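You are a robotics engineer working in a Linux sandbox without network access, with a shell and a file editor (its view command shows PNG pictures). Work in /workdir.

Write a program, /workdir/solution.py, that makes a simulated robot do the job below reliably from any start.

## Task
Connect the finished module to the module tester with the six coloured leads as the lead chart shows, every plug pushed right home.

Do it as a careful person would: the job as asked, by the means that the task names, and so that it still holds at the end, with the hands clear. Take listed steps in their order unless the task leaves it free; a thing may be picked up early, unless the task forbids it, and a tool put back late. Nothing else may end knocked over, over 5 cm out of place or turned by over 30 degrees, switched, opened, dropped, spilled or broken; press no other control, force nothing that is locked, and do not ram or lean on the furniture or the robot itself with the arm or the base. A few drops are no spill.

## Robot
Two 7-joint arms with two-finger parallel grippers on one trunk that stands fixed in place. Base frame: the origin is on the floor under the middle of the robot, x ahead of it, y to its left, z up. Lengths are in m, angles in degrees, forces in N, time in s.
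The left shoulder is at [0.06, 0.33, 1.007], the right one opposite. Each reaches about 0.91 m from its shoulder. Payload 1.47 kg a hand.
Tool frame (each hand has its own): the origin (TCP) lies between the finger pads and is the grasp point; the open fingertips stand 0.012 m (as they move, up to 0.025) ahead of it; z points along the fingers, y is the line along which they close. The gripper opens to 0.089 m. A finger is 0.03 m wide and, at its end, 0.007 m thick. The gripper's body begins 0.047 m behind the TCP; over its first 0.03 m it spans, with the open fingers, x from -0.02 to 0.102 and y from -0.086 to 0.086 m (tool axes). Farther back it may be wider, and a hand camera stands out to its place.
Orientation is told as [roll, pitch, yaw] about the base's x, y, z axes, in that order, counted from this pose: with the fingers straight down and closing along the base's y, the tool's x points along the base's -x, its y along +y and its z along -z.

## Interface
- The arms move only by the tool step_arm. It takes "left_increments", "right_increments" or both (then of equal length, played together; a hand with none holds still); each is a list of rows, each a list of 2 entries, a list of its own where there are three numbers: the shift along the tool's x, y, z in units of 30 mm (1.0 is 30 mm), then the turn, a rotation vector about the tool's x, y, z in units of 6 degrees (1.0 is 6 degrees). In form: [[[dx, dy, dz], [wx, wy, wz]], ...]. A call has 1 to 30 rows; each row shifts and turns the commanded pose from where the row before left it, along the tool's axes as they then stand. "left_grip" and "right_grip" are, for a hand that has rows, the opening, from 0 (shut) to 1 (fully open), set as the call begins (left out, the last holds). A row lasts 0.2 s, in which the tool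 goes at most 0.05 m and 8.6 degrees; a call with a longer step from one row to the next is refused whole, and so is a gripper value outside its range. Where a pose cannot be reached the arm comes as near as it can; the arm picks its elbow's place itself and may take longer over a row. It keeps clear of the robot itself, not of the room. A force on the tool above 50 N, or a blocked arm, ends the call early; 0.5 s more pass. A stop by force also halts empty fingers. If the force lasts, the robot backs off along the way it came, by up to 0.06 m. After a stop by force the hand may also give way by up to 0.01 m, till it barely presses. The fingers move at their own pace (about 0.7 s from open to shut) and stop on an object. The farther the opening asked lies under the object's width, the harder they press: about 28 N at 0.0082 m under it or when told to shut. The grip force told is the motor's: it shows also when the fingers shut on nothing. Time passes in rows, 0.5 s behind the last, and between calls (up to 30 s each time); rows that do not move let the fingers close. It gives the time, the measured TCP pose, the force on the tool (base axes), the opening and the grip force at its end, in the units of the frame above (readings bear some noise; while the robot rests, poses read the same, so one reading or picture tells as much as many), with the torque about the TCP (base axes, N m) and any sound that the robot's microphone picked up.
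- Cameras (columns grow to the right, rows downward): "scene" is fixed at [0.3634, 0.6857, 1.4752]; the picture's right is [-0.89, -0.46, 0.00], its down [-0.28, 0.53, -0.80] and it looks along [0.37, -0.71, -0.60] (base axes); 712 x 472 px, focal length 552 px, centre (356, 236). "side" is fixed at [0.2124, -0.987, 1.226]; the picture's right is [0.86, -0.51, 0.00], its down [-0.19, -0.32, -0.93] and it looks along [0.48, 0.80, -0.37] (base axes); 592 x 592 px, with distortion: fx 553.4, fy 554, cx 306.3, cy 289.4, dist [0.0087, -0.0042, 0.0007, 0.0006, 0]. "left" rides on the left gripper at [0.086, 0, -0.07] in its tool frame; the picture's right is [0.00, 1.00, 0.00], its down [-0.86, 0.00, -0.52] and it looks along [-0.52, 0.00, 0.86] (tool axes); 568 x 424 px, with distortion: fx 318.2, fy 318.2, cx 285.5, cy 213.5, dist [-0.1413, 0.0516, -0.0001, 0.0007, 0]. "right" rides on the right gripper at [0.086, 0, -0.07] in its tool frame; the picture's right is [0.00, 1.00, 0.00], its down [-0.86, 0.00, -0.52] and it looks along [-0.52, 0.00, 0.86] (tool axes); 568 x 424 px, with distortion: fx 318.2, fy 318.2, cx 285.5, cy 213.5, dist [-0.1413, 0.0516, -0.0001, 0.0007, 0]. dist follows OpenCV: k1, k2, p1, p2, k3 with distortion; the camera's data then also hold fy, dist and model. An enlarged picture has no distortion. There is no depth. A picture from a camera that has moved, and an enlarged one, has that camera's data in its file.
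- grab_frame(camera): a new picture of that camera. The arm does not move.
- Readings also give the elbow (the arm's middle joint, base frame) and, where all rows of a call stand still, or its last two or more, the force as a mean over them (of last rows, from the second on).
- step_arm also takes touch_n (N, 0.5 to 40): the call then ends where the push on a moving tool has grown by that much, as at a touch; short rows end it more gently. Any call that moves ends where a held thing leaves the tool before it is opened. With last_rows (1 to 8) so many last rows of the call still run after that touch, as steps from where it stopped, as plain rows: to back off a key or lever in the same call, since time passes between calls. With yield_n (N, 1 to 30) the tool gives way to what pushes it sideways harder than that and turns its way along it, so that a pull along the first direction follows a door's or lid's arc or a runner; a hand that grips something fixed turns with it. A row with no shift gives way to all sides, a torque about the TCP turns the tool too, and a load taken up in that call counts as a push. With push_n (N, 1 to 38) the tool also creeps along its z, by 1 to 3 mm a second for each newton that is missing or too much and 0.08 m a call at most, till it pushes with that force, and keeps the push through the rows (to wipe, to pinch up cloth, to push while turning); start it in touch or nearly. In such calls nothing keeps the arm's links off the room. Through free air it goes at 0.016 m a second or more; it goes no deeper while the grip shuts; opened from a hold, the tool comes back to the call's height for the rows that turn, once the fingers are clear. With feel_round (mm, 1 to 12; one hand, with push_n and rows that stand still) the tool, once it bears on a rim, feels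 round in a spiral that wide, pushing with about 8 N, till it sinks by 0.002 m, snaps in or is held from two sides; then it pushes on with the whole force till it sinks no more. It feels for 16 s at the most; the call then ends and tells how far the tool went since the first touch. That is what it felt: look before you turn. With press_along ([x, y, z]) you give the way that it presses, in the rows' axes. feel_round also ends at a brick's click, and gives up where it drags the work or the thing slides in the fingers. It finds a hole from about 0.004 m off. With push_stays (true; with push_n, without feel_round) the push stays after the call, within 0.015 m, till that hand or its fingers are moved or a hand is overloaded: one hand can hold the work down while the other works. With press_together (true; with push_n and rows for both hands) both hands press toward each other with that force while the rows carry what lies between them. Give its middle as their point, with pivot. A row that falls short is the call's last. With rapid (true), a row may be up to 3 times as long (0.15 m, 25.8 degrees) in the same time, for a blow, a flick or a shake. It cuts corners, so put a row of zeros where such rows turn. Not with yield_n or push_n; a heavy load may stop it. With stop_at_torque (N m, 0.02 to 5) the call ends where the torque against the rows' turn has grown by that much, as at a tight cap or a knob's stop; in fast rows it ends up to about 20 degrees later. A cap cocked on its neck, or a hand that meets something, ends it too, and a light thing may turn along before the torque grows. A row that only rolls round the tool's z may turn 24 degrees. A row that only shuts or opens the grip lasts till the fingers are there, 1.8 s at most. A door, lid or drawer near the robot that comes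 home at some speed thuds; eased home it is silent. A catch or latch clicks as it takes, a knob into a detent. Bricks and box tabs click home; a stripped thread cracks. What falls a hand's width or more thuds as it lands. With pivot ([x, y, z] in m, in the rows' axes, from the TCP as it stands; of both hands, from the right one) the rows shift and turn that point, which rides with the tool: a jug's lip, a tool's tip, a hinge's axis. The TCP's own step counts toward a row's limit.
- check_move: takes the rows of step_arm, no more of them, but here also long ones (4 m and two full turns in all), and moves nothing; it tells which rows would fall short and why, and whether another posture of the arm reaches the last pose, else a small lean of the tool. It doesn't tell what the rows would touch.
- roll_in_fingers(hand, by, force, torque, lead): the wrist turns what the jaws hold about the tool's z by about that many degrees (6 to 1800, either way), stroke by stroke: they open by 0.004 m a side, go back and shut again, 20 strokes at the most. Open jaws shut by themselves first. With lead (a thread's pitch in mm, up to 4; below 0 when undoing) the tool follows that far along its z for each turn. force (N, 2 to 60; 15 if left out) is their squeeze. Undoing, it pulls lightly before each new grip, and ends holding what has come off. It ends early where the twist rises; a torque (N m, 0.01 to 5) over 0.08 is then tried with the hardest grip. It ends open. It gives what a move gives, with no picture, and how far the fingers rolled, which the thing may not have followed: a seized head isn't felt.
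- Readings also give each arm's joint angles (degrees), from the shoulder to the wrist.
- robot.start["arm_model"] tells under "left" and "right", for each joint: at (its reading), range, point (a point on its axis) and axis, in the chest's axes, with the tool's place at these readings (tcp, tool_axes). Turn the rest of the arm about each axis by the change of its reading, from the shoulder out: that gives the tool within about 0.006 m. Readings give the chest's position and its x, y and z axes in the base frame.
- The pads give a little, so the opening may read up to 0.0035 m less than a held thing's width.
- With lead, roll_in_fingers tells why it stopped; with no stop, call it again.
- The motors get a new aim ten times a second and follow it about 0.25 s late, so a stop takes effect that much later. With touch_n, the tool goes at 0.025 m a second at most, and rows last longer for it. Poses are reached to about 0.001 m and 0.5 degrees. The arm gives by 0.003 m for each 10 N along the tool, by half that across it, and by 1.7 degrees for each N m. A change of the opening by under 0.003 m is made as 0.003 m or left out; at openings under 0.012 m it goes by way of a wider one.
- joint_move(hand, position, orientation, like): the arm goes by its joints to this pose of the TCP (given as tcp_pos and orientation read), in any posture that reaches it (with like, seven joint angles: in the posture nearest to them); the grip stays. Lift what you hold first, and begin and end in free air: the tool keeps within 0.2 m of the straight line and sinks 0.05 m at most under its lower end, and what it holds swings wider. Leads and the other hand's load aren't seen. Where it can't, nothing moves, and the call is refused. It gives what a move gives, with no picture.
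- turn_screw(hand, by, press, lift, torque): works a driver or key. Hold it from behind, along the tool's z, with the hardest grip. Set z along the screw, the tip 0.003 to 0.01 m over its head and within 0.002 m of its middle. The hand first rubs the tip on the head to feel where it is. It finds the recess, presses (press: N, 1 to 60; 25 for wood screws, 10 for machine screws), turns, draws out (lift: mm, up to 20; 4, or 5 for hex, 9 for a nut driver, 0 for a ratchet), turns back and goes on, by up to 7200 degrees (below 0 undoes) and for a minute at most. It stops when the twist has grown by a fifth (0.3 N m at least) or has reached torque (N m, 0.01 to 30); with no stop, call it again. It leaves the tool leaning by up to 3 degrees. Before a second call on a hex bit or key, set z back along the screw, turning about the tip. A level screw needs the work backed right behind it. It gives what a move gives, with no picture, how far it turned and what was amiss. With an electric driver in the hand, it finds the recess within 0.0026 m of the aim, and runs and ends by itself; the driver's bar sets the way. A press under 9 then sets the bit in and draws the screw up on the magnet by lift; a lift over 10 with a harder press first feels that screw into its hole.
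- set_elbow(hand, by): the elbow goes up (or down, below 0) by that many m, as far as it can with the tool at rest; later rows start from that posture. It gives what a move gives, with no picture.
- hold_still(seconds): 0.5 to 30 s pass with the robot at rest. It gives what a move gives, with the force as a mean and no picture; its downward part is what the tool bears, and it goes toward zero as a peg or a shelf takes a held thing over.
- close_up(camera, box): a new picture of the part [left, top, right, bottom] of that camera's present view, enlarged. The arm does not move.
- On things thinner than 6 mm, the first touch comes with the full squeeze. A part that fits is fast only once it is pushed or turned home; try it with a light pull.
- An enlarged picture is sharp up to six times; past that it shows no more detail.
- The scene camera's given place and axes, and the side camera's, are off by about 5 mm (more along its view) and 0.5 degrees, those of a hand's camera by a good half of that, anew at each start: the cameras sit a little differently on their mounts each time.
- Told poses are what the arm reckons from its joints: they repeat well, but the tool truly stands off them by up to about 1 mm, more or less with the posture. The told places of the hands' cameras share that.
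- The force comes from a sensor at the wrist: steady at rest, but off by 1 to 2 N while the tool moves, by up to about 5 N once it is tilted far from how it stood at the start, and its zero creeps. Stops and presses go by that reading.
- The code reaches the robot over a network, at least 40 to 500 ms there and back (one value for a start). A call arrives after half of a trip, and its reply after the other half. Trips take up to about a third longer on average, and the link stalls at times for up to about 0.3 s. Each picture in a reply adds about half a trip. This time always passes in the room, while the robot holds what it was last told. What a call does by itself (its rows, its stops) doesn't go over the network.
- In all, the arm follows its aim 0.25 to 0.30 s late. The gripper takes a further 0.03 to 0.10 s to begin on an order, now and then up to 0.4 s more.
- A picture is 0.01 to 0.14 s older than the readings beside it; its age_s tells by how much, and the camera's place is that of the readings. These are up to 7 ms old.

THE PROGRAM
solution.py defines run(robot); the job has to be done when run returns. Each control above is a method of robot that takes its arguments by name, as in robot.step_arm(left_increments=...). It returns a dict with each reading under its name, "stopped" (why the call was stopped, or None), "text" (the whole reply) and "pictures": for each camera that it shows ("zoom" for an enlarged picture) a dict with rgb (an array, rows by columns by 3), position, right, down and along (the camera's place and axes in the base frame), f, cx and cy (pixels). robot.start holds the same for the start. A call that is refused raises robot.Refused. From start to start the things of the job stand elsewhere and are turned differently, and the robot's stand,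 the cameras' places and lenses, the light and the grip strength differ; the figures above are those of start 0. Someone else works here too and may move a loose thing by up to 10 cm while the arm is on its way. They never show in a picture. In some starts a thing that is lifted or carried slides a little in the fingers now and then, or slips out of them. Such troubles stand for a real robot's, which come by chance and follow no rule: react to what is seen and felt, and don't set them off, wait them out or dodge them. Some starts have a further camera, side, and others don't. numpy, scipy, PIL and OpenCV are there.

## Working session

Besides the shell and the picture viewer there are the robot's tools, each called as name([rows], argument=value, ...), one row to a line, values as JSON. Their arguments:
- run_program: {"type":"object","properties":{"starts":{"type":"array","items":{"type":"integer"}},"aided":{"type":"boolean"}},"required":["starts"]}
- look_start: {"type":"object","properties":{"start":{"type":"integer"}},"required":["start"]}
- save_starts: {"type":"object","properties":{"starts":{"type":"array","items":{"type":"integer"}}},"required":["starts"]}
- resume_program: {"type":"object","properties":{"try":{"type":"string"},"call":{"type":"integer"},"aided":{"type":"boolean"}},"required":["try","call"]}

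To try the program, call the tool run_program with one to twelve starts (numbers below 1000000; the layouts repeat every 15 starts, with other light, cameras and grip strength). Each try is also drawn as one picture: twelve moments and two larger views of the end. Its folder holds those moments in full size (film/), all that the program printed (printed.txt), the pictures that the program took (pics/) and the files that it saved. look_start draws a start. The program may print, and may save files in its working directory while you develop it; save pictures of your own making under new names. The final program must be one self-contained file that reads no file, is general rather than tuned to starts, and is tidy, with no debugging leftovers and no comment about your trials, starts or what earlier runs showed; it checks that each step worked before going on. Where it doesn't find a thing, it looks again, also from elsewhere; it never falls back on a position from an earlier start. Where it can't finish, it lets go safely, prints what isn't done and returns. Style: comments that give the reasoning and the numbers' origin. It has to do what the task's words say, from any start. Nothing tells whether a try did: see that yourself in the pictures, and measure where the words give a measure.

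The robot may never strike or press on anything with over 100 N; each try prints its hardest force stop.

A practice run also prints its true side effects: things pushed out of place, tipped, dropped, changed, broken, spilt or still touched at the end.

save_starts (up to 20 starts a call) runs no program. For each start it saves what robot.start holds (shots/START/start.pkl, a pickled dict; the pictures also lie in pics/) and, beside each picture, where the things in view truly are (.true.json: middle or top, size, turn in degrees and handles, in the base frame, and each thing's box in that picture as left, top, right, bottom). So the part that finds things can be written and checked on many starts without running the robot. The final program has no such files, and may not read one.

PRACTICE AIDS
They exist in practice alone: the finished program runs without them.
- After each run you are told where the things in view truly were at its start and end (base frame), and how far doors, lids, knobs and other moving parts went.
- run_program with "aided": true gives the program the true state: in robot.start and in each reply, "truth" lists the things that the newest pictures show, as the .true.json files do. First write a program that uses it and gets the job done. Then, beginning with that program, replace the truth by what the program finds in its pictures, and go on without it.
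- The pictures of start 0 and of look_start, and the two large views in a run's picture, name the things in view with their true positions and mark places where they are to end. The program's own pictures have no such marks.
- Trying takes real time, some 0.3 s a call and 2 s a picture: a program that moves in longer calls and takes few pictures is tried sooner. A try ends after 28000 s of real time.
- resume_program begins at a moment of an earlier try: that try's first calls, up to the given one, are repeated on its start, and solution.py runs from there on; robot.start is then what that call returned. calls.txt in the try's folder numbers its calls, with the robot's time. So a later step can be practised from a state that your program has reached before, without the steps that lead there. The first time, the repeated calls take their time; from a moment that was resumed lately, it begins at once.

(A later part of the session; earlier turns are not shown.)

```bash
cd /workdir && cat src/c_plugs.py
```

```text
# ---------------------------------------------------------------- seeing the plugs

# Tint (log red/green, log blue/green) of the leads, counted from the bench's brown so that a
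# camera's colour cast drops out. Black and white share the tint of grey.
TINTS = {"blue": (-0.65, 0.79), "green": (-0.86, -0.35), "yellow": (0.03, -1.2), "red": (0.85, 0.12)}
GREY_TINT = (-0.14, 0.18)

# The plug's three convex parts, each as (place along the axis, radius): cone, body and pin.
PLUG_PARTS = (((-0.025, 0.0028), (-0.015, 0.0042)),
              ((-0.015, 0.0064), (-0.0141, 0.0074), (0.0145, 0.0074), (0.015, 0.0069)),
              ((0.015, 0.002), (0.028, 0.002), (0.030, 0.0014), (PIN_TIP, 0.0004)))
CELL = 0.001             # of the maps of the bench seen from above


def ramp(value, low, high):
    return np.clip((value - low) / (high - low), 0, 1)


def tint_and_light(rgb):
    logs = np.log(rgb + 5)
    return logs[..., [0, 2]] - logs[..., 1:2], logs.mean(-1)


def colour_maps(view):
    """For the bench and for each lead colour, how much each pixel looks like it (0 to 1)."""
    tint, light = tint_and_light(cv2.GaussianBlur(view.rgb, (0, 0), 0.8))
    calm = tint_and_light(cv2.GaussianBlur(view.rgb, (0, 0), 1.5))[0] - view.bench_tint
    tint = tint - view.bench_tint
    maps = {"bench": ramp(np.linalg.norm(calm, axis=-1), 0.15, 0.09)}
    for colour, own in TINTS.items():
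        share = tint @ own / np.dot(own, own)
        aside = np.abs(tint @ (own[1], -own[0])) / np.dot(own, own)
        least = 0.4 if colour == "blue" else 0.25          # grey lies a quarter of the way to blue
        maps[colour] = ramp(share, least, least + 0.3) * ramp(aside / np.maximum(share, 0.01), 0.55, 0.35)
    # A shadow keeps the bench's tint, so it is not taken for black; light is judged against the bench nearby.
    weight = np.float32(maps["bench"]) + 1e-3
    size = (int(view.focal[0] / 5),) * 2                   # about 50 mm of the bench, enlarged or not
    lit, share = (cv2.blur(cv2.blur(image, size), size) for image in (weight * light, weight))
    light = light - lit / share
    grey = ramp(np.linalg.norm(calm - GREY_TINT, axis=-1), 0.20, 0.12)
    maps["black"] = grey * ramp(light, 0.1, -0.1)
    maps["white"] = grey * ramp(light, 0.1, 0.3)
    return {name: np.float32(image) for name, image in maps.items()}


class Plug:
    """A plug: the middle of its body, and the yaw and the rise (degrees) of the way its pin points."""

    def __init__(self, colour, centre, yaw, rise=0.0):
        self.colour, self.centre, self.yaw, self.rise = colour, np.asarray(centre), yaw, rise
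        self.axes = Rotation.from_euler("ZY", [yaw, -rise], degrees=True).as_matrix()
        self.along = self.axes[:, 0]
        self.tip = self.centre + PIN_TIP * self.along
        self.trust = 1.6         # what a plug that is clearly seen gets
        self.fresh = True        # nothing has been moved since it was seen

    def moved(self, by):
        """Shifted along, across and up its own axes, and turned in yaw and rise."""
        return Plug(self.colour, self.centre + self.axes @ by[:3], self.yaw + by[3], self.rise + by[4])

    def is_near(self, other, distance):
        return np.linalg.norm(self.centre - other.centre) < distance

    def place(self, points):
        return self.centre + points @ self.axes.T


def outline(view, plug):
    """Points on the plug's outline in this view (in the plug's axes), and their outward normals in pixels."""
    angles = np.linspace(0, 2 * np.pi, 32, endpoint=False)
    hulls = []
    for part in PLUG_PARTS:
        points = np.vstack([np.column_stack([np.full(32, s), r * np.cos(angles), r * np.sin(angles)])
                            for s, r in part])
        pixels = np.float32(view.project(plug.place(points)))
        order = cv2.convexHull(pixels, returnPoints=False)[:, 0]
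        hulls.append((points[order], pixels[order]))
    rim, normals, parts = [], [], []
    for part, (points, pixels) in enumerate(hulls):
        others = [other for _, other in hulls if other is not pixels]
        for a, b, p, q in zip(points, np.roll(points, -1, 0), pixels, np.roll(pixels, -1, 0)):
            normal = np.array([q[1] - p[1], p[0] - q[0]]) / np.linalg.norm(q - p)
            normal *= np.sign(normal @ (p - pixels.mean(0)))
            count = max(1, round(np.linalg.norm(b - a) / 0.0015))
            for share in (np.arange(count) + 0.5) / count:
                at = (p + share * (q - p)).tolist()
                if all(cv2.pointPolygonTest(other, at, True) < -2 for other in others):
                    rim.append(a + share * (b - a))
                    normals.append(normal)
                    parts.append(part)
    return np.array(rim), np.array(normals), np.array(parts)


def contrast(view, pixels, normals):
    """How much the colour changes across these pixels."""
    inside, outside = (view.sample(pixels + side * normals, view.soft) for side in (-2, 2))
    return np.linalg.norm(inside - outside, axis=-1) / 2


def slide_plug(view, plug, alongs, acrosses):
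    """Of all these shifts of the plug, the one whose outline meets most edges.

    The long sides look much the same at any shift, so the parts of the outline that face along
    the plug count most: the shoulders, the front and the pin's tip.
    """
    ahead = view.project(plug.tip) - view.project(plug.centre)
    shifts = np.array([(along, across, 0.0) for along in alongs for across in acrosses]) @ plug.axes.T
    rim, normals, _ = outline(view, plug)
    weights = np.abs(normals @ ahead) / np.linalg.norm(ahead) + 0.2
    pixels = view.project(plug.place(rim) + shifts[:, None])
    scores = np.sqrt(np.minimum(contrast(view, pixels, normals), 1.5)) @ weights
    return Plug(plug.colour, plug.centre + shifts[scores.argmax()], plug.yaw, plug.rise)


def find_edges(view, plug, span):
    """Seek the true edge within span (m) of each point of the plug's outline.

    A wide search follows the map of the plug's own colour, which other things' edges cannot
    mislead; the last, narrow one takes the sharpest change of any colour, and includes the pin.
    """
    rim, normals, parts = outline(view, plug)
    scale = view.focal[0] / ((plug.centre - view.at) @ view.axes[:, 2])      # pixels a metre
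    steps = np.linspace(-span, span, 41)
    pixels = view.project(plug.place(rim))
    lines = pixels[:, None] + steps[:, None] * scale * normals[:, None]
    if span > 0.0012:
        gap, own = max(0.0006 * scale, 1.0) * normals[:, None], view.colours[plug.colour]
        strength = (view.sample(lines - gap, own) - view.sample(lines + gap, own)) * (parts < 2)[:, None]
    else:
        strength = contrast(view, lines, normals[:, None])
    best = np.argmax(strength * (1 - 0.4 * (steps / span) ** 2), axis=1)
    each = np.arange(len(rim))
    weights = ramp(strength[each, best], 0.2, 0.6) * (best > 0) * (best < 40)
    return rim, normals / scale, lines[each, best], weights


def fit_plug(views, guess, spread, rough=True):
    """Fit the plug's outline to one or more pictures, from a rough guess or from within 1 mm.

    spread is how far off the guess may be: along, across, up (m), yaw and rise (degrees).
    Gives the plug and the share of its outline that lies on a true edge.
    """
    spread, change = np.array(spread), np.zeros(5)
    for span in (0.007, 0.005, 0.003, 0.002) * rough + (0.0009, 0.0009):
        edges = [find_edges(view, guess.moved(change * spread), span) for view in views]
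        weights = np.concatenate([each[3] for each in edges])

        def misses(x):
            plug = guess.moved(x * spread)
            return np.concatenate([((view.project(plug.place(rim)) - found) * normals).sum(1)
                                   for view, (rim, normals, found, _) in zip(views, edges)])

        def misfit(x):
            # Neighbouring points err together, hence the halved weight; stray edges count ever less.
            error = misses(x) / (span / 4)
            return np.r_[0.5 * weights * np.sign(error) * np.sqrt(np.log1p(error ** 2)), x]

        change = least_squares(misfit, change, max_nfev=12).x
    on_edge = (weights > 0.3) & (np.abs(misses(change)) < 0.0004)
    return guess.moved(change * spread), on_edge.mean()


def place_plug(views, expected, rough_plugs):
    """The best fit to close pictures, from several guesses: a cord may hold a plug's tail up or draw it down."""
    guesses = [p for p in rough_plugs if p.is_near(expected, 0.03)] or [expected]
    # A shiny pin and a cord can look alike, so where two looks disagree on the way round, try both.
    guesses += [Plug(p.colour, p.centre, p.yaw + 180) for p in guesses if p.along @ expected.along < 0]
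    fits = []
    for guess, (rise, raised) in product(guesses, ((0, 0), (-18, 0.005), (14, 0.002))):
        ray = (views[-1].at - guess.centre) / (views[-1].at - guess.centre)[2]
        guess = Plug(guess.colour, guess.centre + raised * ray, guess.yaw, rise)
        fits.append(fit_plug(views, guess, (0.005, 0.004, 0.002 * len(views), 10, 4 * len(views))))
    return max(fits, key=lambda fit: fit[1] - 0.002 * abs(fit[0].rise))


def place_held_plug(view, expected):
    """The best fit to a plug between the fingers, where it can only have slid or tipped.

    A plug that tips forward hides its pin and so fits rather well by chance: in doubt, not tipped.
    """
    fits = []
    for rise in range(-12, 13, 4):
        guess = slide_plug(view, expected.moved(np.array([0, 0, 0, 0, rise])),
                           np.arange(-0.008, 0.008, 0.0003), np.linspace(-0.0015, 0.0015, 7))
        fits.append(fit_plug([view], guess, (0.002, 0.0007, 0.001, 0.7, 3), rough=False))
    return max(fits, key=lambda fit: fit[1] - 0.012 * abs(fit[0].rise - expected.rise))


def filling(view, plug):
    """How much of the plug's body shows its colour."""
    along, across = np.meshgrid(np.linspace(-0.012, 0.012, 9), np.linspace(-0.004, 0.004, 5))
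    inside = np.stack([along, across, 0 * along], -1)
    return view.sample(view.project(plug.place(inside)), view.colours[plug.colour]).mean()


def patches(angle, *rectangles):
    """A kernel that averages over rectangles (from, to along; from, to across; mm) turned by angle."""
    x, y = np.mgrid[-46:47, -46:47]
    along, across = x * np.cos(angle) + y * np.sin(angle), y * np.cos(angle) - x * np.sin(angle)
    kernel = sum((a <= along) & (along <= b) & (c <= across) & (across <= d) for a, b, c, d in rectangles)
    return np.float32(kernel / kernel.sum())


class BenchMap:
    """A picture redrawn as the bench seen from above, at the height of middle."""

    def __init__(self, view, hidden, middle, half_size):
        steps = np.arange(-half_size, half_size, CELL)
        self.points = middle + np.stack([*np.meshgrid(steps, steps, indexing="ij"), np.zeros([len(steps)] * 2)], -1)
        pixels = view.project(self.points)
        # Beyond 60 degrees from straight down a plug is too far drawn out to be told by its shape.
        steep = np.linalg.norm(self.points - view.at, axis=-1) < 2 * (view.at[2] - middle[2])
        self.seen = view.sample(pixels, np.float32(~hidden)) * steep
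        # The grey floor and the bench's metal rim would pass for black and white: keep to the brown top.
        top = np.uint8(cv2.blur(view.sample(pixels, view.colours["bench"]) * self.seen, (9, 9)) > 0.8)
        if top.any():
            cv2.fillConvexPoly(top, cv2.convexHull(cv2.findNonZero(top)), 1)
        self.maps = {name: view.sample(pixels, image) * self.seen * (top if name in ("black", "white") else 1)
                     for name, image in view.colours.items()}

    def least_along(self, image, plug, first, last):
        """The least value of a map under a stretch of the plug's axis; 0 beyond the map's rim."""
        cells = (plug.centre + np.outer(np.linspace(first, last, 5), plug.along) - self.points[0, 0]) / CELL
        return cv2.remap(image, np.float32(cells[None, :, 1::-1]), None, cv2.INTER_NEAREST).min()

    def shows(self, plug):
        """Whether the whole of the plug's place, and the start of its cord, is in view."""
        return self.least_along(self.seen, plug, -0.035, 0.02) > 0.5

    def room_for(self, colour):
        """A map of the distance to the nearest lead of another colour; 0 where the bench is not in view."""
        others = np.uint8(np.max([self.maps[other] for other in CHART if other != colour], axis=0) > 0.4)
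        others = cv2.morphologyEx(others, cv2.MORPH_OPEN, np.ones((2, 2), np.uint8))       # specks of grain
        return np.float32(cv2.distanceTransform(1 - others, cv2.DIST_L2, 3) * CELL * (self.seen > 0.5))

    def plugs(self, colour):
        """The plugs of one colour that lie here, each with its score; a clear one gets about 1.1.

        A plug is a patch of its colour as large as the body, with bench about it, that ends
        bluntly on the pin's side and runs on as a cord on the other.
        """
        own = self.maps[colour]
        solid = cv2.blur(own, (9, 9)) > 0.6                # cords are too thin to pass this
        cut = np.pad(np.stack([own, self.maps["bench"], self.seen]), ((0, 0), (46, 46), (46, 46)))
        solid &= cv2.blur(self.maps["bench"], (51, 51)) > 0.2
        rows, columns = np.nonzero(solid[::2, ::2])
        if len(rows) == 0:
            return []
        windows = np.lib.stride_tricks.sliding_window_view(cut, (93, 93), (1, 2))
        scores = []
        for first in range(0, len(rows), 200):
            near = windows[:, 2 * rows[first:first + 200], 2 * columns[first:first + 200]].reshape(3, -1, 93 * 93)
            (body, left, right, nose, cord), (*_, bench), (shown, *_) = (
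                np.moveaxis((layer @ kernels).reshape(len(layer), 36, -1), -1, 0)
                for layer, kernels in zip(near, (PLUG_KERNELS, BENCH_KERNELS, SEEN_KERNELS)))
            score = body - 0.3 * (left + right) - 0.7 * nose + 0.4 * np.minimum(cord, 0.4)
            scores.append(score * (body > 0.55) * (bench > 0.3) * (shown > 0.85))
        scores = np.vstack(scores)
        found = []
        for k in np.argsort(-scores.max(1)):
            centre = self.points[2 * rows[k], 2 * columns[k]]
            if scores[k].max() < 0.7:
                break
            if all(abs((centre - p.centre) @ p.axes[:, 1]) > 0.014 or abs((centre - p.centre) @ p.along) > 0.048
                   for _, p in found):
                found.append((scores[k].max(), Plug(colour, centre, wrap(10.0 * scores[k].argmax()))))
        return found

    def lies_over(self, upper, lower):
        """The area (cells) in which one lead's cord fills a gap in the other's."""
        top, under = (np.uint8(self.maps[colour] > 0.4) for colour in (upper, lower))
        bridged = cv2.morphologyEx(under, cv2.MORPH_CLOSE, np.uint8(disc(7, 7, 1) > 0.5))
        return int((bridged & top & ~under).sum())


def kernels(*zones):
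    """For each of 36 yaws, one flat averaging kernel a zone."""
    return np.column_stack([patches(np.radians(10 * k), *zone).ravel() for k in range(36) for zone in zones])


PLUG_KERNELS = kernels([(-14, 14, -6, 6)], [(-14, 14, 11, 16)], [(-14, 14, -16, -11)],
                       [(21, 30, -8, -4), (21, 30, 4, 8), (36, 44, -4, 4)], [(-44, -20, -4, 4)])
BENCH_KERNELS = kernels([(-25, 25, 12, 22), (-25, 25, -22, -12)])
SEEN_KERNELS = kernels([(-30, 25, -8, 8)])
```

```bash
cd /workdir && cat src/d_plan.py; cat src/b_boxes.py
```

```text
# ---------------------------------------------------------------- planning the moves

FINGERTIP, FINGER_HALF, FINGER_THICK = 0.0248, 0.015, 0.007   # nearly shut: ahead of the TCP; half width
LOOK_OPENING = 0.045     # wide enough to see a plug between the fingers
CARRY_HEIGHT = 0.075     # of a carried plug over the bench: it clears the seated ones by 15 mm
TRAVEL_HEIGHT = 0.19     # of the empty hand's TCP: its fingertips clear the module by 45 mm
CORD = 0.42              # a lead's length between its plugs
HOVER = 0.06             # the fingertips wait so far over a plug for the last look

# Where the fingers may take a plug -> its thickness there. "rear" leaves the body's front free to go
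# into a socket; "cone" and "pin" serve where something lies or stands too near the body.
HOLDS = {"rear": 2 * PLUG_RADIUS, "body": 2 * PLUG_RADIUS, "cone": 0.007, "pin": 0.004}


def hand_hull(opening):
    """Points on the hand (tool frame), from its outline in front and side pictures.

    Each part is a row of cross sections: x from, x to, half width, z.
    """
    half = opening / 2
    parts = (((-0.015, 0.015, half + 0.007, FINGERTIP), (-0.015, 0.015, half + 0.014, 0.017),
              (-0.016, 0.016, half + 0.018, -0.022)),                                              # fingers
             ((-0.008, 0.008, half + 0.018, -0.022), (-0.008, 0.008, 0.053 + 0.44 * opening, -0.043),
              (-0.008, 0.008, 0.052, -0.072)),                                                     # knuckles
             ((-0.022, 0.03, 0.048, -0.047), (-0.036, 0.036, 0.052, -0.085),
              (-0.04, 0.04, 0.046, -0.15), (-0.06, 0.06, 0.06, -0.3)),                             # body, wrist
             ((-0.057, -0.03, 0.018, -0.087), (-0.057, -0.03, 0.018, -0.13)),                      # front block
             ((0.07, 0.112, 0.022, -0.062), (0.03, 0.112, 0.022, -0.1)))                           # camera
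    sections = np.vstack([np.linspace(a, b, 5) for part in parts for a, b in zip(part, part[1:])])
    return np.array([(x, y * width, z) for first, last, width, z in sections
                     for x in np.linspace(first, last, 3) for y in (-1, 0, 1)])


class Station:
    """The things that stand fixed: the bench's top, the two boxes, the chart, and the seated plugs."""

    def __init__(self, module, tester):
        self.boxes = {"module": module, "tester": tester}
        self.top = (module.middle[2] + tester.middle[2]) / 2 - SOCKET_HEIGHT
        self.gap = (module.sockets[-1] + tester.sockets[0]) / 2
        # Plugs travel along this x: a carried pin stays clear of the seated plugs' ends.
        self.lane = min(module.sockets[:, 0].min(), tester.sockets[:, 0].min()) - 0.085
        self.seated = set()      # of (colour, kind of box)
        # Each solid: a point on the socket axis' height, a yaw, and its extent (inward, left, up) from there.
        self.fixed = [(tester.middle, tester.yaw, (0, -0.118, -0.045), (0.205, 0.118, 0.047)),
                      (module.middle, module.yaw, (0, -0.118, -0.045), (0.04, 0.118, 0.04)),
                      (module.middle, module.yaw, (0.04, -0.115, -0.045), (0.25, 0.115, 0.073)),
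                      (self.gap, 0.0, (0.28, -0.26, -0.045), (0.4, 0.26, 0.45))]

    def home(self, colour, kind):
        """The plug as it sits when pushed right home: its body's front against the socket."""
        box = self.boxes[kind]
        return Plug(colour, box.socket(CHART[colour][kind == "tester"]) - BODY_HALF * box.inward, box.yaw)

    def solids(self):
        plugs = [self.home(*end) for end in self.seated]
        return self.fixed + [(p.centre, p.yaw, (-0.03, -0.008, -0.008), (BODY_HALF, 0.008, 0.008)) for p in plugs]

    def clearance(self, points):
        gaps = []
        for origin, yaw, low, high in self.solids():
            local = (points - origin) @ np.column_stack([heading(yaw), heading(yaw + 90), UP])
            gaps.append(np.linalg.norm(np.maximum(np.maximum(low - local, local - high), 0), axis=-1).min())
        return min(gaps)

    def room(self, path, hull):
        """The least clearance of the hull's points (tool frame) as the hand follows the path."""
        poses = np.vstack([path[0], *[np.linspace(a, b, 7)[1:] for a, b in zip(path, path[1:])]])
        return self.clearance(np.vstack([each[:3] + hull @ axes_of(each).T for each in poses]))

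    def hidden(self, view, arm):
        """The pixels that show a solid or a finger, and so not the bench."""
        mask = np.zeros(view.rgb.shape[:2], np.uint8)
        shapes = [origin + np.array(list(product(*zip(low, high)))) @ np.array([heading(yaw), heading(yaw + 90), UP])
                  for origin, yaw, low, high in self.solids()]
        half = arm.read("width") / 2
        tip = FINGERTIP - 0.013 * (half / 0.0445) ** 2       # the fingers draw back as they open
        for side in (-1, 1):
            finger = np.array([(x, side * (half + y), z) for x in (-0.016, 0.016)
                               for y, z in ((0, tip), (0.014, tip), (0, -0.05), (0.045, -0.05))])
            shapes.append(arm.aim[:3] + finger @ axes_of(arm.aim).T)
        for corners in shapes:
            if np.all((corners - view.at) @ view.axes[:, 2] > 0.01):
                cv2.fillConvexPoly(mask, cv2.convexHull(np.int32(view.project(corners))), 1)
        return cv2.dilate(mask, np.ones((5, 5), np.uint8)) > 0

    def resting_places(self, colour, partner):
        """Where a plug may be laid down before the boxes, but not under a seated plug's cord.

        A cord keeps the bend at its middle, so it lies like two legs on a hinge. The plug is laid in
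        line with its leg, as far as a hand can then take it; else it would swing there when let go.
        """
        sockets = np.vstack([box.sockets for box in self.boxes.values()])
        taken = [self.home(*end).centre[1] for end in self.seated]
        places = []
        for y, back in product(self.gap[1] + np.arange(-0.35, 0.351, 0.007), (0.05, 0.06, 0.07, 0.085)):
            front = sockets[np.argsort(abs(sockets[:, 1] - y))[:2], 0].min()
            yaw = np.degrees(np.arcsin(np.clip((y - partner[1]) / CORD, -0.4, 0.4)))
            if all(abs(y - other) > 0.025 for other in taken):
                places.append(Plug(colour, [front - back, y, self.top + PLUG_RADIUS], yaw))
        return places


class Grip:
    """A way to take a plug and to bring it to a goal.

    backward: the hand faces against the pin, which lets it tilt far and so reach far.
    tilt: counted from the plug, whose cord may hold its tail up or down.
    lean: about the plug's axis, to keep the knuckles off a box that stands beside the plug.
    """

    def __init__(self, arm, plug, hold, backward, tilt, lean):
        self.arm, self.plug, self.hold, self.backward, self.tilt, self.lean = arm, plug, hold, backward, tilt, lean
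        self.thickness = HOLDS[hold]
        self.opening = max(self.thickness + 0.005, 0.012)
        self.yaw = arm.wound(plug.yaw + 180 * backward, plug.centre)
        # The fingers go down until their lowest corner meets the bench, so far past the plug's axis:
        slant, slope = np.radians(abs(lean)), np.radians(max(abs(tilt), 1))
        depth = (PLUG_RADIUS - (self.opening / 2 + FINGER_THICK) * np.sin(slant)) / np.cos(slant)
        # The plug's middle lies so far from that corner, toward the pad's other corner:
        sign = 1 if tilt >= 0 else -1
        if hold == "rear":       # the body's front stands 6 mm out of the fingers
            ahead = 2 * FINGER_HALF * np.cos(slope) - BODY_HALF + 0.006
        elif hold == "body":     # the stretch where the pads touch the body is centred on it
            overlap = max(depth, 0.002)
            ahead = (min(overlap / np.tan(slope), 2 * FINGER_HALF) - overlap * np.tan(slope)) / 2
        else:                    # the pads pass 4 mm from the body's end
            ahead = FINGER_HALF + sign * (1 if backward == (hold == "pin") else -1) * (FINGER_HALF + BODY_HALF + 0.004)
        self.held = (np.array([sign * FINGER_HALF, 0, FINGERTIP])      # the plug's middle in the tool frame
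                     + np.array([sign * ahead, 0, depth]) @ axes_of(pose(np.zeros(3), 0, tilt)))
        turn = Rotation.from_matrix(plug.axes) * Rotation.from_euler("ZXY", [180 * backward, lean, -tilt], degrees=True)
        axes = turn.as_matrix() @ FINGERS_DOWN
        self.grasp = pose_from(plug.centre - axes @ self.held, turn, self.yaw)
        down = axes[2, 1] * axes[:, 1] - UP                            # the steepest way along the pads
        self.down = down / np.linalg.norm(down)
        self.hover = shifted(self.grasp, -HOVER * self.down)

    def note(self, plug):
        """Take over how this plug sits in the hand as it stands."""
        axes = axes_of(self.arm.aim)
        self.held = (plug.centre - self.arm.aim[:3]) @ axes
        x, _, z = (-1 if self.backward else 1) * plug.along @ axes
        self.tilt = np.degrees(np.arctan2(z, -x))

    def hand_for(self, centre, yaw, tilt, lean=0.0):
        """The hand's pose that puts the held plug's middle at centre."""
        turned = pose(np.zeros(3), yaw, tilt, lean)
        return shifted(turned, centre - axes_of(turned) @ self.held)

    def hand_at(self, goal, shift=0.0):
        return self.hand_for(goal.centre + shift, self.yaw + wrap(goal.yaw - self.plug.yaw), self.tilt)

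    def hull(self):
        """The shut hand with the plug in it."""
        along = heading(180 * self.backward) @ axes_of(pose(np.zeros(3), 0, self.tilt))
        return np.vstack([hand_hull(self.thickness), self.held + np.outer([-0.025, BODY_HALF, PIN_TIP], along)])

    def is_clear(self, station, neighbours, margin):
        """Whether the hand gets down to the plug without meeting a solid or landing on another loose plug."""
        half = self.opening / 2 + FINGER_THICK
        tips = np.array([(x, y, FINGERTIP) for x in np.linspace(-FINGER_HALF, FINGER_HALF, 7)
                         for y in np.linspace(-half, half, 7)]) @ axes_of(self.grasp).T + self.grasp[:3]
        bodies = [other.centre + s * other.along for other in neighbours for s in np.linspace(-0.012, 0.009, 6)]
        return (all(np.linalg.norm((tips - point)[:, :2], axis=1).min() > 0.004 + margin for point in bodies)
                and station.room([self.hover, self.grasp], hand_hull(self.opening)) > margin
                and station.room([self.hover], hand_hull(LOOK_OPENING)) > margin)

    def side_view(self, station):
        """A pose that looks at the plug as the hover does, but from round its axis; None if there is no room."""
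        for lean in sorted((self.lean + more for more in (24, -24)), key=abs) + [self.lean + 14, self.lean - 14]:
            other = Grip(self.arm, self.plug, self.hold, self.backward, self.tilt, lean)
            at = shifted(other.hover, -0.02 * other.down)
            if self.arm.reaches(at) and station.room([at, self.hover], hand_hull(LOOK_OPENING)) > 0.003:
                return at
        return None

    def carry(self, station, goal):
        """The way from the grasp to the goal, or None: up as the fingers came, back to the lane, along it, and on."""
        height = station.top + CARRY_HEIGHT
        raised = self.plug.centre + self.down * (height - self.plug.centre[2]) / self.down[2]
        back = max((goal.centre[0] - station.lane) / goal.along[0], 0.095 if self.hold == "rear" else 0.0)
        lift = (height - goal.centre[2]) * UP
        over = self.hand_at(goal, lift - back * goal.along)
        if self.hold == "rear":
            over[4] -= 18                    # the pin dips, so that the camera sees the plug against the bench
            end = [over, self.hand_at(goal, -0.036 * goal.along), self.hand_at(goal)]
        else:
            end = [over, self.hand_at(goal, lift), self.hand_at(goal)]
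        # On a long way the plug leads its cord along the lane; else the cord's stiff loop would be
        # pushed over the bench's edge and draw the other plug after it.
        way = goal.centre[1] - raised[1]
        turn = wrap(75 * np.sign(way) - self.plug.yaw)
        leads = self.hold != "rear" and abs(way) > 0.15 and abs(turn) < 125
        for share in (1.0, 0.6, 0.3) * int(leads) + (0.0,):
            path = [shifted(self.grasp, raised - self.plug.centre)]
            if share or raised[0] > station.lane + 0.03:
                stops = [raised[1]] + [goal.centre[1] - 0.07 * np.sign(way)] * bool(share)
                path += [self.hand_for([station.lane, y, height], self.yaw + share * turn, self.tilt, lean)
                         for y, lean in zip(stops, (self.lean, 0.0))]
            path += end
            if (all(self.arm.reaches(at) and abs(self.arm.wound(at[3], at[:3]) - at[3]) < 1 for at in path)
                    and station.room(path[:-1], self.hull()) > 0.005
                    and station.room(path[-2:], hand_hull(self.opening)) > 0.002):
                return path
        return None


def grips(station, arms, plug, holds, neighbours=(), margin=0.004):
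    """The grips that are in reach and clear of everything, the firmest first."""
    forward, backward = (10, 0, -10, 20), (0, 10, -10, -20, -30, -40, -50)
    found = []
    for arm, hold in product(arms, holds):
        if hold == "rear":
            ways, leans = [(False, tilt) for tilt in (4, 10, 16)], (0, 7)
        else:
            ways = [(turned, tilt) for turned, tilts in enumerate((forward, backward)) for tilt in tilts
                    if hold == "body" or abs(tilt) <= 10]
            leans = (0, 7, 12, 16, 20, 23, 26, 29)
        for turned, tilt in ways:
            options = (Grip(arm, plug, hold, bool(turned), tilt, side * lean) for lean in leans for side in (1, -1))
            found += islice((g for g in options if arm.reaches(g.grasp) and arm.reaches(g.hover)
                             and g.is_clear(station, neighbours, margin)), 1)
    # Only a hand that faces backward can turn a plug's pin toward the middle as far as it likes.
    return sorted(found, key=lambda g: 2 * abs(g.lean) + 0.3 * abs(g.tilt) - 15 * g.backward
                  + 60 * (g.hold in ("cone", "pin")) + 20 * abs(g.arm.shoulder[1] - plug.centre[1]))


# ---------------------------------------------------------------- the module and the tester

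class Box:
    """The module or the tester: the middle of its socket row and the way into its sockets."""

    def __init__(self, kind, middle, yaw):
        self.kind, self.middle, self.yaw = kind, np.asarray(middle), yaw
        self.inward, self.left = heading(yaw), heading(yaw + 90)
        self.sockets = self.middle + np.outer((2.5 - np.arange(6)) * PITCH, self.left)

    def socket(self, label):
        return self.sockets[LABELS[self.kind].index(label)]


def disc(radius, size, cell):
    """A disc with a soft rim, in a square of 2 * size + 1 cells."""
    distance = np.hypot(*np.mgrid[-size:size + 1, -size:size + 1]) * cell
    return np.float32(np.clip((radius - distance) / cell + 0.5, 0, 1))


def peak_offset(before, at, after):
    """Where the parabola through three samples has its top, in samples."""
    return np.clip(0.5 * (after - before) / np.maximum(2 * at - before - after, 1e-9), -1, 1)


def find_rings(view, middle, left, half_width, half_height, cell, reach=0.012, least=0.7):
    """Socket rings in the picture, as points on the upright plane through middle.

    The picture is redrawn on that plane, where each socket is a pale round ring about a dark
    hole. The lowest of the three colour channels makes both fronts dark.
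    """
    across, up = np.meshgrid(np.arange(-half_width, half_width, cell), np.arange(-half_height, half_height, cell))
    plane = middle + across[..., None] * left + up[..., None] * UP
    flat = view.sample(view.project(plane)).min(2)
    size = round(reach / cell)
    ring = cv2.GaussianBlur(disc(RING_RADIUS, size, cell) - disc(HOLE_RADIUS, size, cell), (0, 0), 1.0)
    match = cv2.matchTemplate(flat, ring, cv2.TM_CCOEFF_NORMED)
    peaks = (match > least) & (match == cv2.dilate(match, np.ones((size, size), np.uint8)))
    found = []
    for row, column in np.argwhere(peaks[1:-1, 1:-1]) + 1:
        found.append(plane[row + size, column + size]
                     + cell * peak_offset(*match[row, column - 1:column + 2]) * left
                     + cell * peak_offset(*match[row - 1:row + 2, column]) * UP)
    return np.array(found).reshape(-1, 3)


def spot_box(view, kind, distance):
    """A first estimate of a box from one picture, supposing its front about so far ahead."""
    rings = find_rings(view, np.array([view.at[0] + distance, view.at[1], view.at[2] - 0.15]),
                       heading(90), 0.4, 0.1, 0.001, least=0.6)
    # The row is level: put the rings at one height, and let the known pitch give the scale.
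    rays = rings - view.at
    level = rays / -rays[:, 2:]
    ends = [(a, b) for a in level for b in level if a[1] > b[1]]
    # Shortest first: every second ring of the two boxes together also makes an even row.
    for first, last in sorted(ends, key=lambda pair: np.linalg.norm(pair[0] - pair[1])):
        drop = 5 * PITCH / np.linalg.norm(first - last)
        row = np.linspace(first, last, 6)
        misses = np.linalg.norm(row[:, None] - level, axis=2).min(1) * drop
        box = Box(kind, view.at + row.mean(0) * drop, bearing(first - last) - 90)
        if misses.max() > 0.005 or abs(box.yaw) > 40:
            continue
        between = view.sample(view.project((box.sockets[1:] + box.sockets[:-1])[None] / 2))[0]
        orange = between[:, 0] > 2 * between[:, 2]
        if np.all(orange == (kind == "module")):       # the module's front is orange, the tester's slate
            return box
    return None


def adjust(box, sightings):
    """Fit the box and the camera's offset on its mount to rings seen from several sides.

    Weights: rings are found to about 0.2 pixels, a told pose is good to about 0.3 mm and 0.06
    degrees, and the camera sits within about 3 mm and 0.3 degrees of its told place.
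    """
    def misfit(x):
        sockets = Box(box.kind, x[:3], np.degrees(x[3])).sockets
        parts = [x[4:7] / 0.003, x[7:10] / 0.005]
        for (picture, which, pixels), own in zip(sightings, x[10:].reshape(-1, 6)):
            error = (View(picture, x[4:10] + own).project(sockets[which]) - pixels).ravel() / 0.2
            parts += [error / (1 + (error / 3) ** 2) ** 0.25, own[:3] / 0.0003, own[3:] / 0.001]
        return np.concatenate(parts)

    start = np.r_[box.middle, np.radians(box.yaw), np.zeros(6 + 6 * len(sightings))]
    fit = least_squares(misfit, start, x_scale=0.001)
    if np.sqrt(np.mean(fit.fun ** 2)) > 2:
        raise Trouble(f"the pictures of the {box.kind} do not agree")
    return Box(box.kind, fit.x[:3], np.degrees(fit.x[3])), fit.x[4:10]


def measure_box(arm, kind):
    """Find a box with this arm's camera, then measure it closely and calibrate the camera on it."""
    box = None
    for x, across, height in ((0.50, 0.12, 0.93), (0.46, 0.26, 0.95), (0.46, 0.0, 0.95), (0.53, 0.16, 0.91)):
        arm.must_go(pose([x, across * arm.side, height], 0, 32), opening=WIDE_OPEN, settle=2)
        view = arm.look()
        box = spot_box(view, kind, 0.31) or spot_box(view, kind, 0.25) or spot_box(view, kind, 0.38)
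        if box:
            break
    else:
        raise Trouble(f"the {kind} was not found")
    # Turning the hand about the row shows where the camera sits on it; the row stays in the
    # part of the picture that the fingers leave free.
    sightings = []
    for turn, tilt, back, over in ((0, 30, 0.09, 0.06), (25, 18, 0.06, 0.08), (50, 25, 0.10, 0.085), (5, 5, 0.05, 0.10)):
        yaw = box.yaw + turn * arm.side
        arm.must_go(pose(box.middle - back * heading(yaw) + over * UP, yaw, tilt), settle=3)
        picture = arm.picture()
        view = View(picture, np.zeros(6))
        rings = find_rings(view, box.middle, box.left, 0.13, 0.03, 0.0005, least=0.85)
        gaps = np.linalg.norm(rings[:, None] - box.sockets, axis=2)
        seen, which = np.nonzero(gaps < 0.012)
        if len(seen) >= 3:
            sightings.append((picture, which, view.project(rings[seen])))
    if len(sightings) < 3:
        raise Trouble(f"the {kind}'s sockets were not seen from close by")
    box, arm.camera_offset = adjust(box, sightings)
    return box
```

run_program(starts=[4,6,13], aided=true)

```text
start 4: the program ran to its end; ended at 1975 s after 986 calls; force stops 0; side effects: none; picture: runs/015_start4/film.png
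truly, at the start (base frame, m): black test lead middle [0.609, 0.154, 0.743]; black test plug middle [0.639, 0.029, 0.747], turned -179.0 degrees; black test plug middle [0.583, 0.028, 0.747], turned -179.0 degrees; blue test lead middle [0.597, 0.326, 0.743]; blue test plug middle [0.689, 0.416, 0.747], turned -58.0 degrees; blue test plug middle [0.718, 0.369, 0.747], turned -58.0 degrees; green test lead middle [0.697, -0.378, 0.743]; green test plug middle [0.819, -0.338, 0.747], turned -84.0 degrees; green test plug middle [0.824, -0.393, 0.747], turned -84.0 degrees; yellow test lead middle [0.68, 0.325, 0.747]; yellow test plug middle [0.803, 0.359, 0.747], turned -89.0 degrees; yellow test plug middle [0.804, 0.304, 0.747], turned -89.0 degrees; red test lead middle [0.723, -0.455, 0.743]; red test plug middle [0.851, -0.446, 0.747], turned -99.0 degrees; red test plug middle [0.842, -0.501, 0.747], turned -99.0 degrees; white test lead middle [0.604, -0.248, 0.743]
truly, at the end (base frame, m): black test lead middle [0.571, 0.058, 0.766]; black test plug middle [0.655, 0.206, 0.785], turned -88.0 degrees; black test plug middle [0.661, -0.092, 0.785], turned 80.0 degrees; blue test lead middle [0.559, 0.026, 0.767]; blue test plug middle [0.656, 0.168, 0.785], turned -88.0 degrees; blue test plug middle [0.655, -0.129, 0.785], turned -100.0 degrees; green test lead middle [0.557, -0.013, 0.765]; green test plug middle [0.657, 0.13, 0.785], turned -88.0 degrees; green test plug middle [0.649, -0.167, 0.785], turned -100.0 degrees; yellow test lead middle [0.552, -0.051, 0.765]; yellow test plug middle [0.657, 0.092, 0.785], turned -88.0 degrees; yellow test plug middle [0.643, -0.204, 0.785], turned -100.0 degrees; red test lead middle [0.551, -0.087,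 0.767]; red test plug middle [0.658, 0.054, 0.785], turned -88.0 degrees; red test plug middle [0.636, -0.242, 0.785], turned -99.0 degrees; white test lead middle [0.569, -0.06, 0.758]
Looking again: the white plug sits badly in the fingers.
Looking again: the green plug was not gripped cleanly.
Looking again: the green plug was not gripped cleanly.
Looking again: the green plug was not gripped cleanly.
Looking again: the green plug was not gripped cleanly.
Looking again: the green plug was not gripped cleanly.
Looking again: the green plug was not gripped cleanly.
Looking again: no plug of the green lead can be taken.
Looking again: the green plug was not gripped cleanly.
Looking again: the green plug was not gripped cleanly.
Looking again: the green plug did not get there (stopped in row 3 (right hand): the held t
done: 12 1959.8 1975.3

start 6: the program ran to its end; ended at 8376 s after 4172 calls; force stops 12, the hardest at 69 N; side effects: none; picture: runs/015_start6/film.png
truly, at the start (base frame, m): black test lead middle [0.639, 0.241, 0.743]; black test plug middle [0.619, 0.114, 0.747], turned 158.0 degrees; black test plug middle [0.567, 0.135, 0.747], turned 158.0 degrees; blue test lead middle [0.737, 0.469, 0.743]; blue test plug middle [0.824, 0.476, 0.747], turned -52.0 degrees; blue test plug middle [0.859, 0.432, 0.747], turned -52.0 degrees; green test lead middle [0.693, -0.257, 0.743]; green test plug middle [0.818, -0.228, 0.747], turned -90.0 degrees; green test plug middle [0.818, -0.284, 0.747], turned -90.0 degrees; yellow test lead middle [0.627, 0.42, 0.743]; yellow test plug middle [0.752, 0.447, 0.747], turned -92.0 degrees; yellow test plug middle [0.753, 0.394, 0.747], turned -89.0 degrees; red test lead middle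 [0.781, -0.325, 0.743]; red test plug middle [0.912, -0.34, 0.747], turned -124.0 degrees; red test plug middle [0.881, -0.387, 0.747], turned -124.0 degrees; white test lead middle [0.577, -0.125, 0.743]
truly, at the end (base frame, m): black test lead middle [0.639, 0.111, 0.78]; black test plug middle [0.709, 0.3, 0.785], turned 89.0 degrees; black test plug middle [0.64, -0.072, 0.785], turned 97.0 degrees; blue test lead middle [0.61, 0.158, 0.759]; blue test plug middle [0.708, 0.262, 0.785], turned -91.0 degrees; blue test plug middle [0.636, -0.02, 0.747], turned -152.0 degrees; green test lead middle [0.641, 0.038, 0.771]; green test plug middle [0.707, 0.224, 0.785], turned -91.0 degrees; green test plug middle [0.666, -0.146, 0.785], turned -76.0 degrees; yellow test lead middle [0.642, 0.002, 0.77]; yellow test plug middle [0.706, 0.186, 0.785], turned -90.0 degrees; yellow test plug middle [0.675, -0.182, 0.785], turned -76.0 degrees; red test lead middle [0.577, 0.013, 0.764]; red test plug middle [0.543, -0.16, 0.748], turned 51.0 degrees; red test plug middle [0.706, 0.148, 0.785], turned -91.0 degrees; white test lead middle [0.577, 0.009, 0.788]
 it was seen.
Looking again: no plug of the yellow lead can be taken.
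Looking again: the yellow plug is not where it was seen.
Looking again: the yellow plug is not where it was seen.
Looking again: no plug of the yellow lead can be taken.
Looking again: the blue plug is not where it was seen.
Looking again: the blue plug is not where it was seen.
Looking again: the right arm did not get there (stopped in row 3 (right hand): the force o
Looking again: the blue plug is not where it was seen.
Looking again: the blue plug is not where it was seen.
Looking again: the blue plug is not where it was seen.
Looking again: a plug of the blue lead was not found.
Looking again: the blue plug is not where it was seen.
Looking again: the blue plug is not where it was seen.
Looking again: the blue plug is not where it was seen.
Looking again: the blue plug is not where it was seen.
Looking again: the blue plug is not where it was seen.
Looking again: the blue plug is not where it was seen.
Looking again: the blue plug is not where it was seen.
Looking again: a plug of the blue lead was not found.
Looking again: the red plug did not get there (stopped in row 3 (right hand): the force on
Looking again: the red plug did not get there (stopped in row 3 (right hand): the force on
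Looking again: the red plug did not get there (stopped in row 3 (right hand): the force on
Looking again: the red plug did not get there (stopped in row 3 (right hand): the force on
Looking again: the red plug did not get there (stopped in row 3 (right hand): the force on
Looking again: the red plug did not get there (stopped in row 3 (right hand): the force on
Looking again: the red plug did not get there (stopped in row 3 (right hand): the force on
Looking again: the red plug did not get there (stopped in row 3 (right hand): the force on
Looking again: the red plug is not where it was seen.
Looking again: the red plug is not where it was seen.
Looking again: the red plug is not where it was seen.
Looking again: the red plug is not where it was seen.
Looking again: the red plug is not where it was seen.
Looking again: the red plug is not where it was seen.
Looking again: the red plug is not where it was seen.
Looking again: the red plug did not get there (stopped in row 3 (right hand): the force on
Looking again: the red plug did not get there (stopped in row 3 (right hand): the force on
Looking again: the red plug did not get there (stopped in row 3 (right hand): the force on
done: 6 8375.9 8360.8

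start 13: the program ran to its end; ended at 3902 s after 1789 calls; force stops 0; side effects: none; picture: runs/015_start13/film.png
truly, at the start (base frame, m): black test lead middle [0.505, 0.018, 0.738]; black test plug middle [0.589, -0.079, 0.747], turned -152.0 degrees; black test plug middle [0.539, -0.105, 0.747], turned -152.0 degrees; blue test lead middle [0.771, 0.29, 0.743]; blue test plug middle [0.897, 0.315, 0.747], turned -91.0 degrees; blue test plug middle [0.896, 0.259, 0.747], turned -92.0 degrees; green test lead middle [0.652, -0.458, 0.743]; green test plug middle [0.776, -0.424, 0.747], turned -87.0 degrees; green test plug middle [0.779, -0.48, 0.747], turned -87.0 degrees; yellow test lead middle [0.581, 0.137, 0.743]; yellow test plug middle [0.679, 0.22, 0.747], turned -62.0 degrees; yellow test plug middle [0.705, 0.171, 0.747], turned -62.0 degrees; red test lead middle [0.692, -0.61, 0.743]; red test plug middle [0.801, -0.543, 0.747], turned -71.0 degrees; red test plug middle [0.82, -0.596, 0.747], turned -71.0 degrees; white test lead middle [0.557, -0.358, 0.743]
truly, at the end (base frame, m): black test lead middle [0.591, -0.068, 0.763]; black test plug middle [0.671, 0.093, 0.785], turned -85.0 degrees; black test plug middle [0.684, -0.223, 0.785], turned -89.0 degrees; blue test lead middle [0.588, -0.105, 0.767]; blue test plug middle [0.674, 0.055, 0.785], turned -86.0 degrees; blue test plug middle [0.681, -0.261, 0.785], turned -90.0 degrees; green test lead middle [0.594, -0.143, 0.762]; green test plug middle [0.676, 0.017, 0.785], turned -86.0 degrees; green test plug middle [0.686, -0.299, 0.785], turned -89.0 degrees; yellow test lead middle [0.593, -0.18, 0.766]; yellow test plug middle [0.679, -0.021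, 0.785], turned -86.0 degrees; yellow test plug middle [0.686, -0.337, 0.785], turned -89.0 degrees; red test lead middle [0.559, -0.275, 0.76]; red test plug middle [0.638, -0.121, 0.751], turned -44.0 degrees; red test plug middle [0.683, -0.374, 0.785], turned -90.0 degrees; white test lead middle [0.564, -0.142, 0.757]
Looking again: the black plug was not gripped cleanly.
Looking again: the green plug did not get there (stopped in row 1 (right hand): the held t
Looking again: the red plug is not in the tester.
Looking again: a plug of the red lead was not found.
Looking again: a plug of the red lead was not found.
Looking again: the yellow plug is not in the tester.
Looking again: the green plug is not in the tester.
Looking again: the blue plug is not in the tester.
Looking again: the black plug is not in the tester.
Looking again: the white plug is not in the tester.
Looking again: the white plug is not where it was seen.
Looking again: a plug of the red lead was not found.
Looking again: a plug of the red lead was not found.
Looking again: a plug of the red lead was not found.
Looking again: a plug of the red lead was not found.
Looking again: a plug of the red lead was not found.
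Looking again: a plug of the red lead was not found.
Looking again: a plug of the red lead was not found.
Looking again: a plug of the red lead was not found.
Looking again: a plug of the red lead was not found.
Looking again: a plug of the red lead was not found.
Looking again: a plug of the red lead was not found.
Looking again: a plug of the red lead was not found.
Looking again: the white plug is not where it was seen.
Looking again: a plug of the white lead was not found.
Looking again: a plug of the red lead was not found.
Looking again: a plug of the red lead was not found.
Looking again: a plug of the red lead was not found.
Looking again: a plug of the red lead was not found.
Looking again: a plug of the red lead was not found.
Looking again: a plug of the red lead was not found.
Looking again: a plug of the red lead was not found.
Looking again: a plug of the red lead was not found.
Looking again: a plug of the red lead was not found.
Looking again: a plug of the red lead was not found.
Looking again: a plug of the red lead was not found.
done: 5 3902.3 3878.7
```

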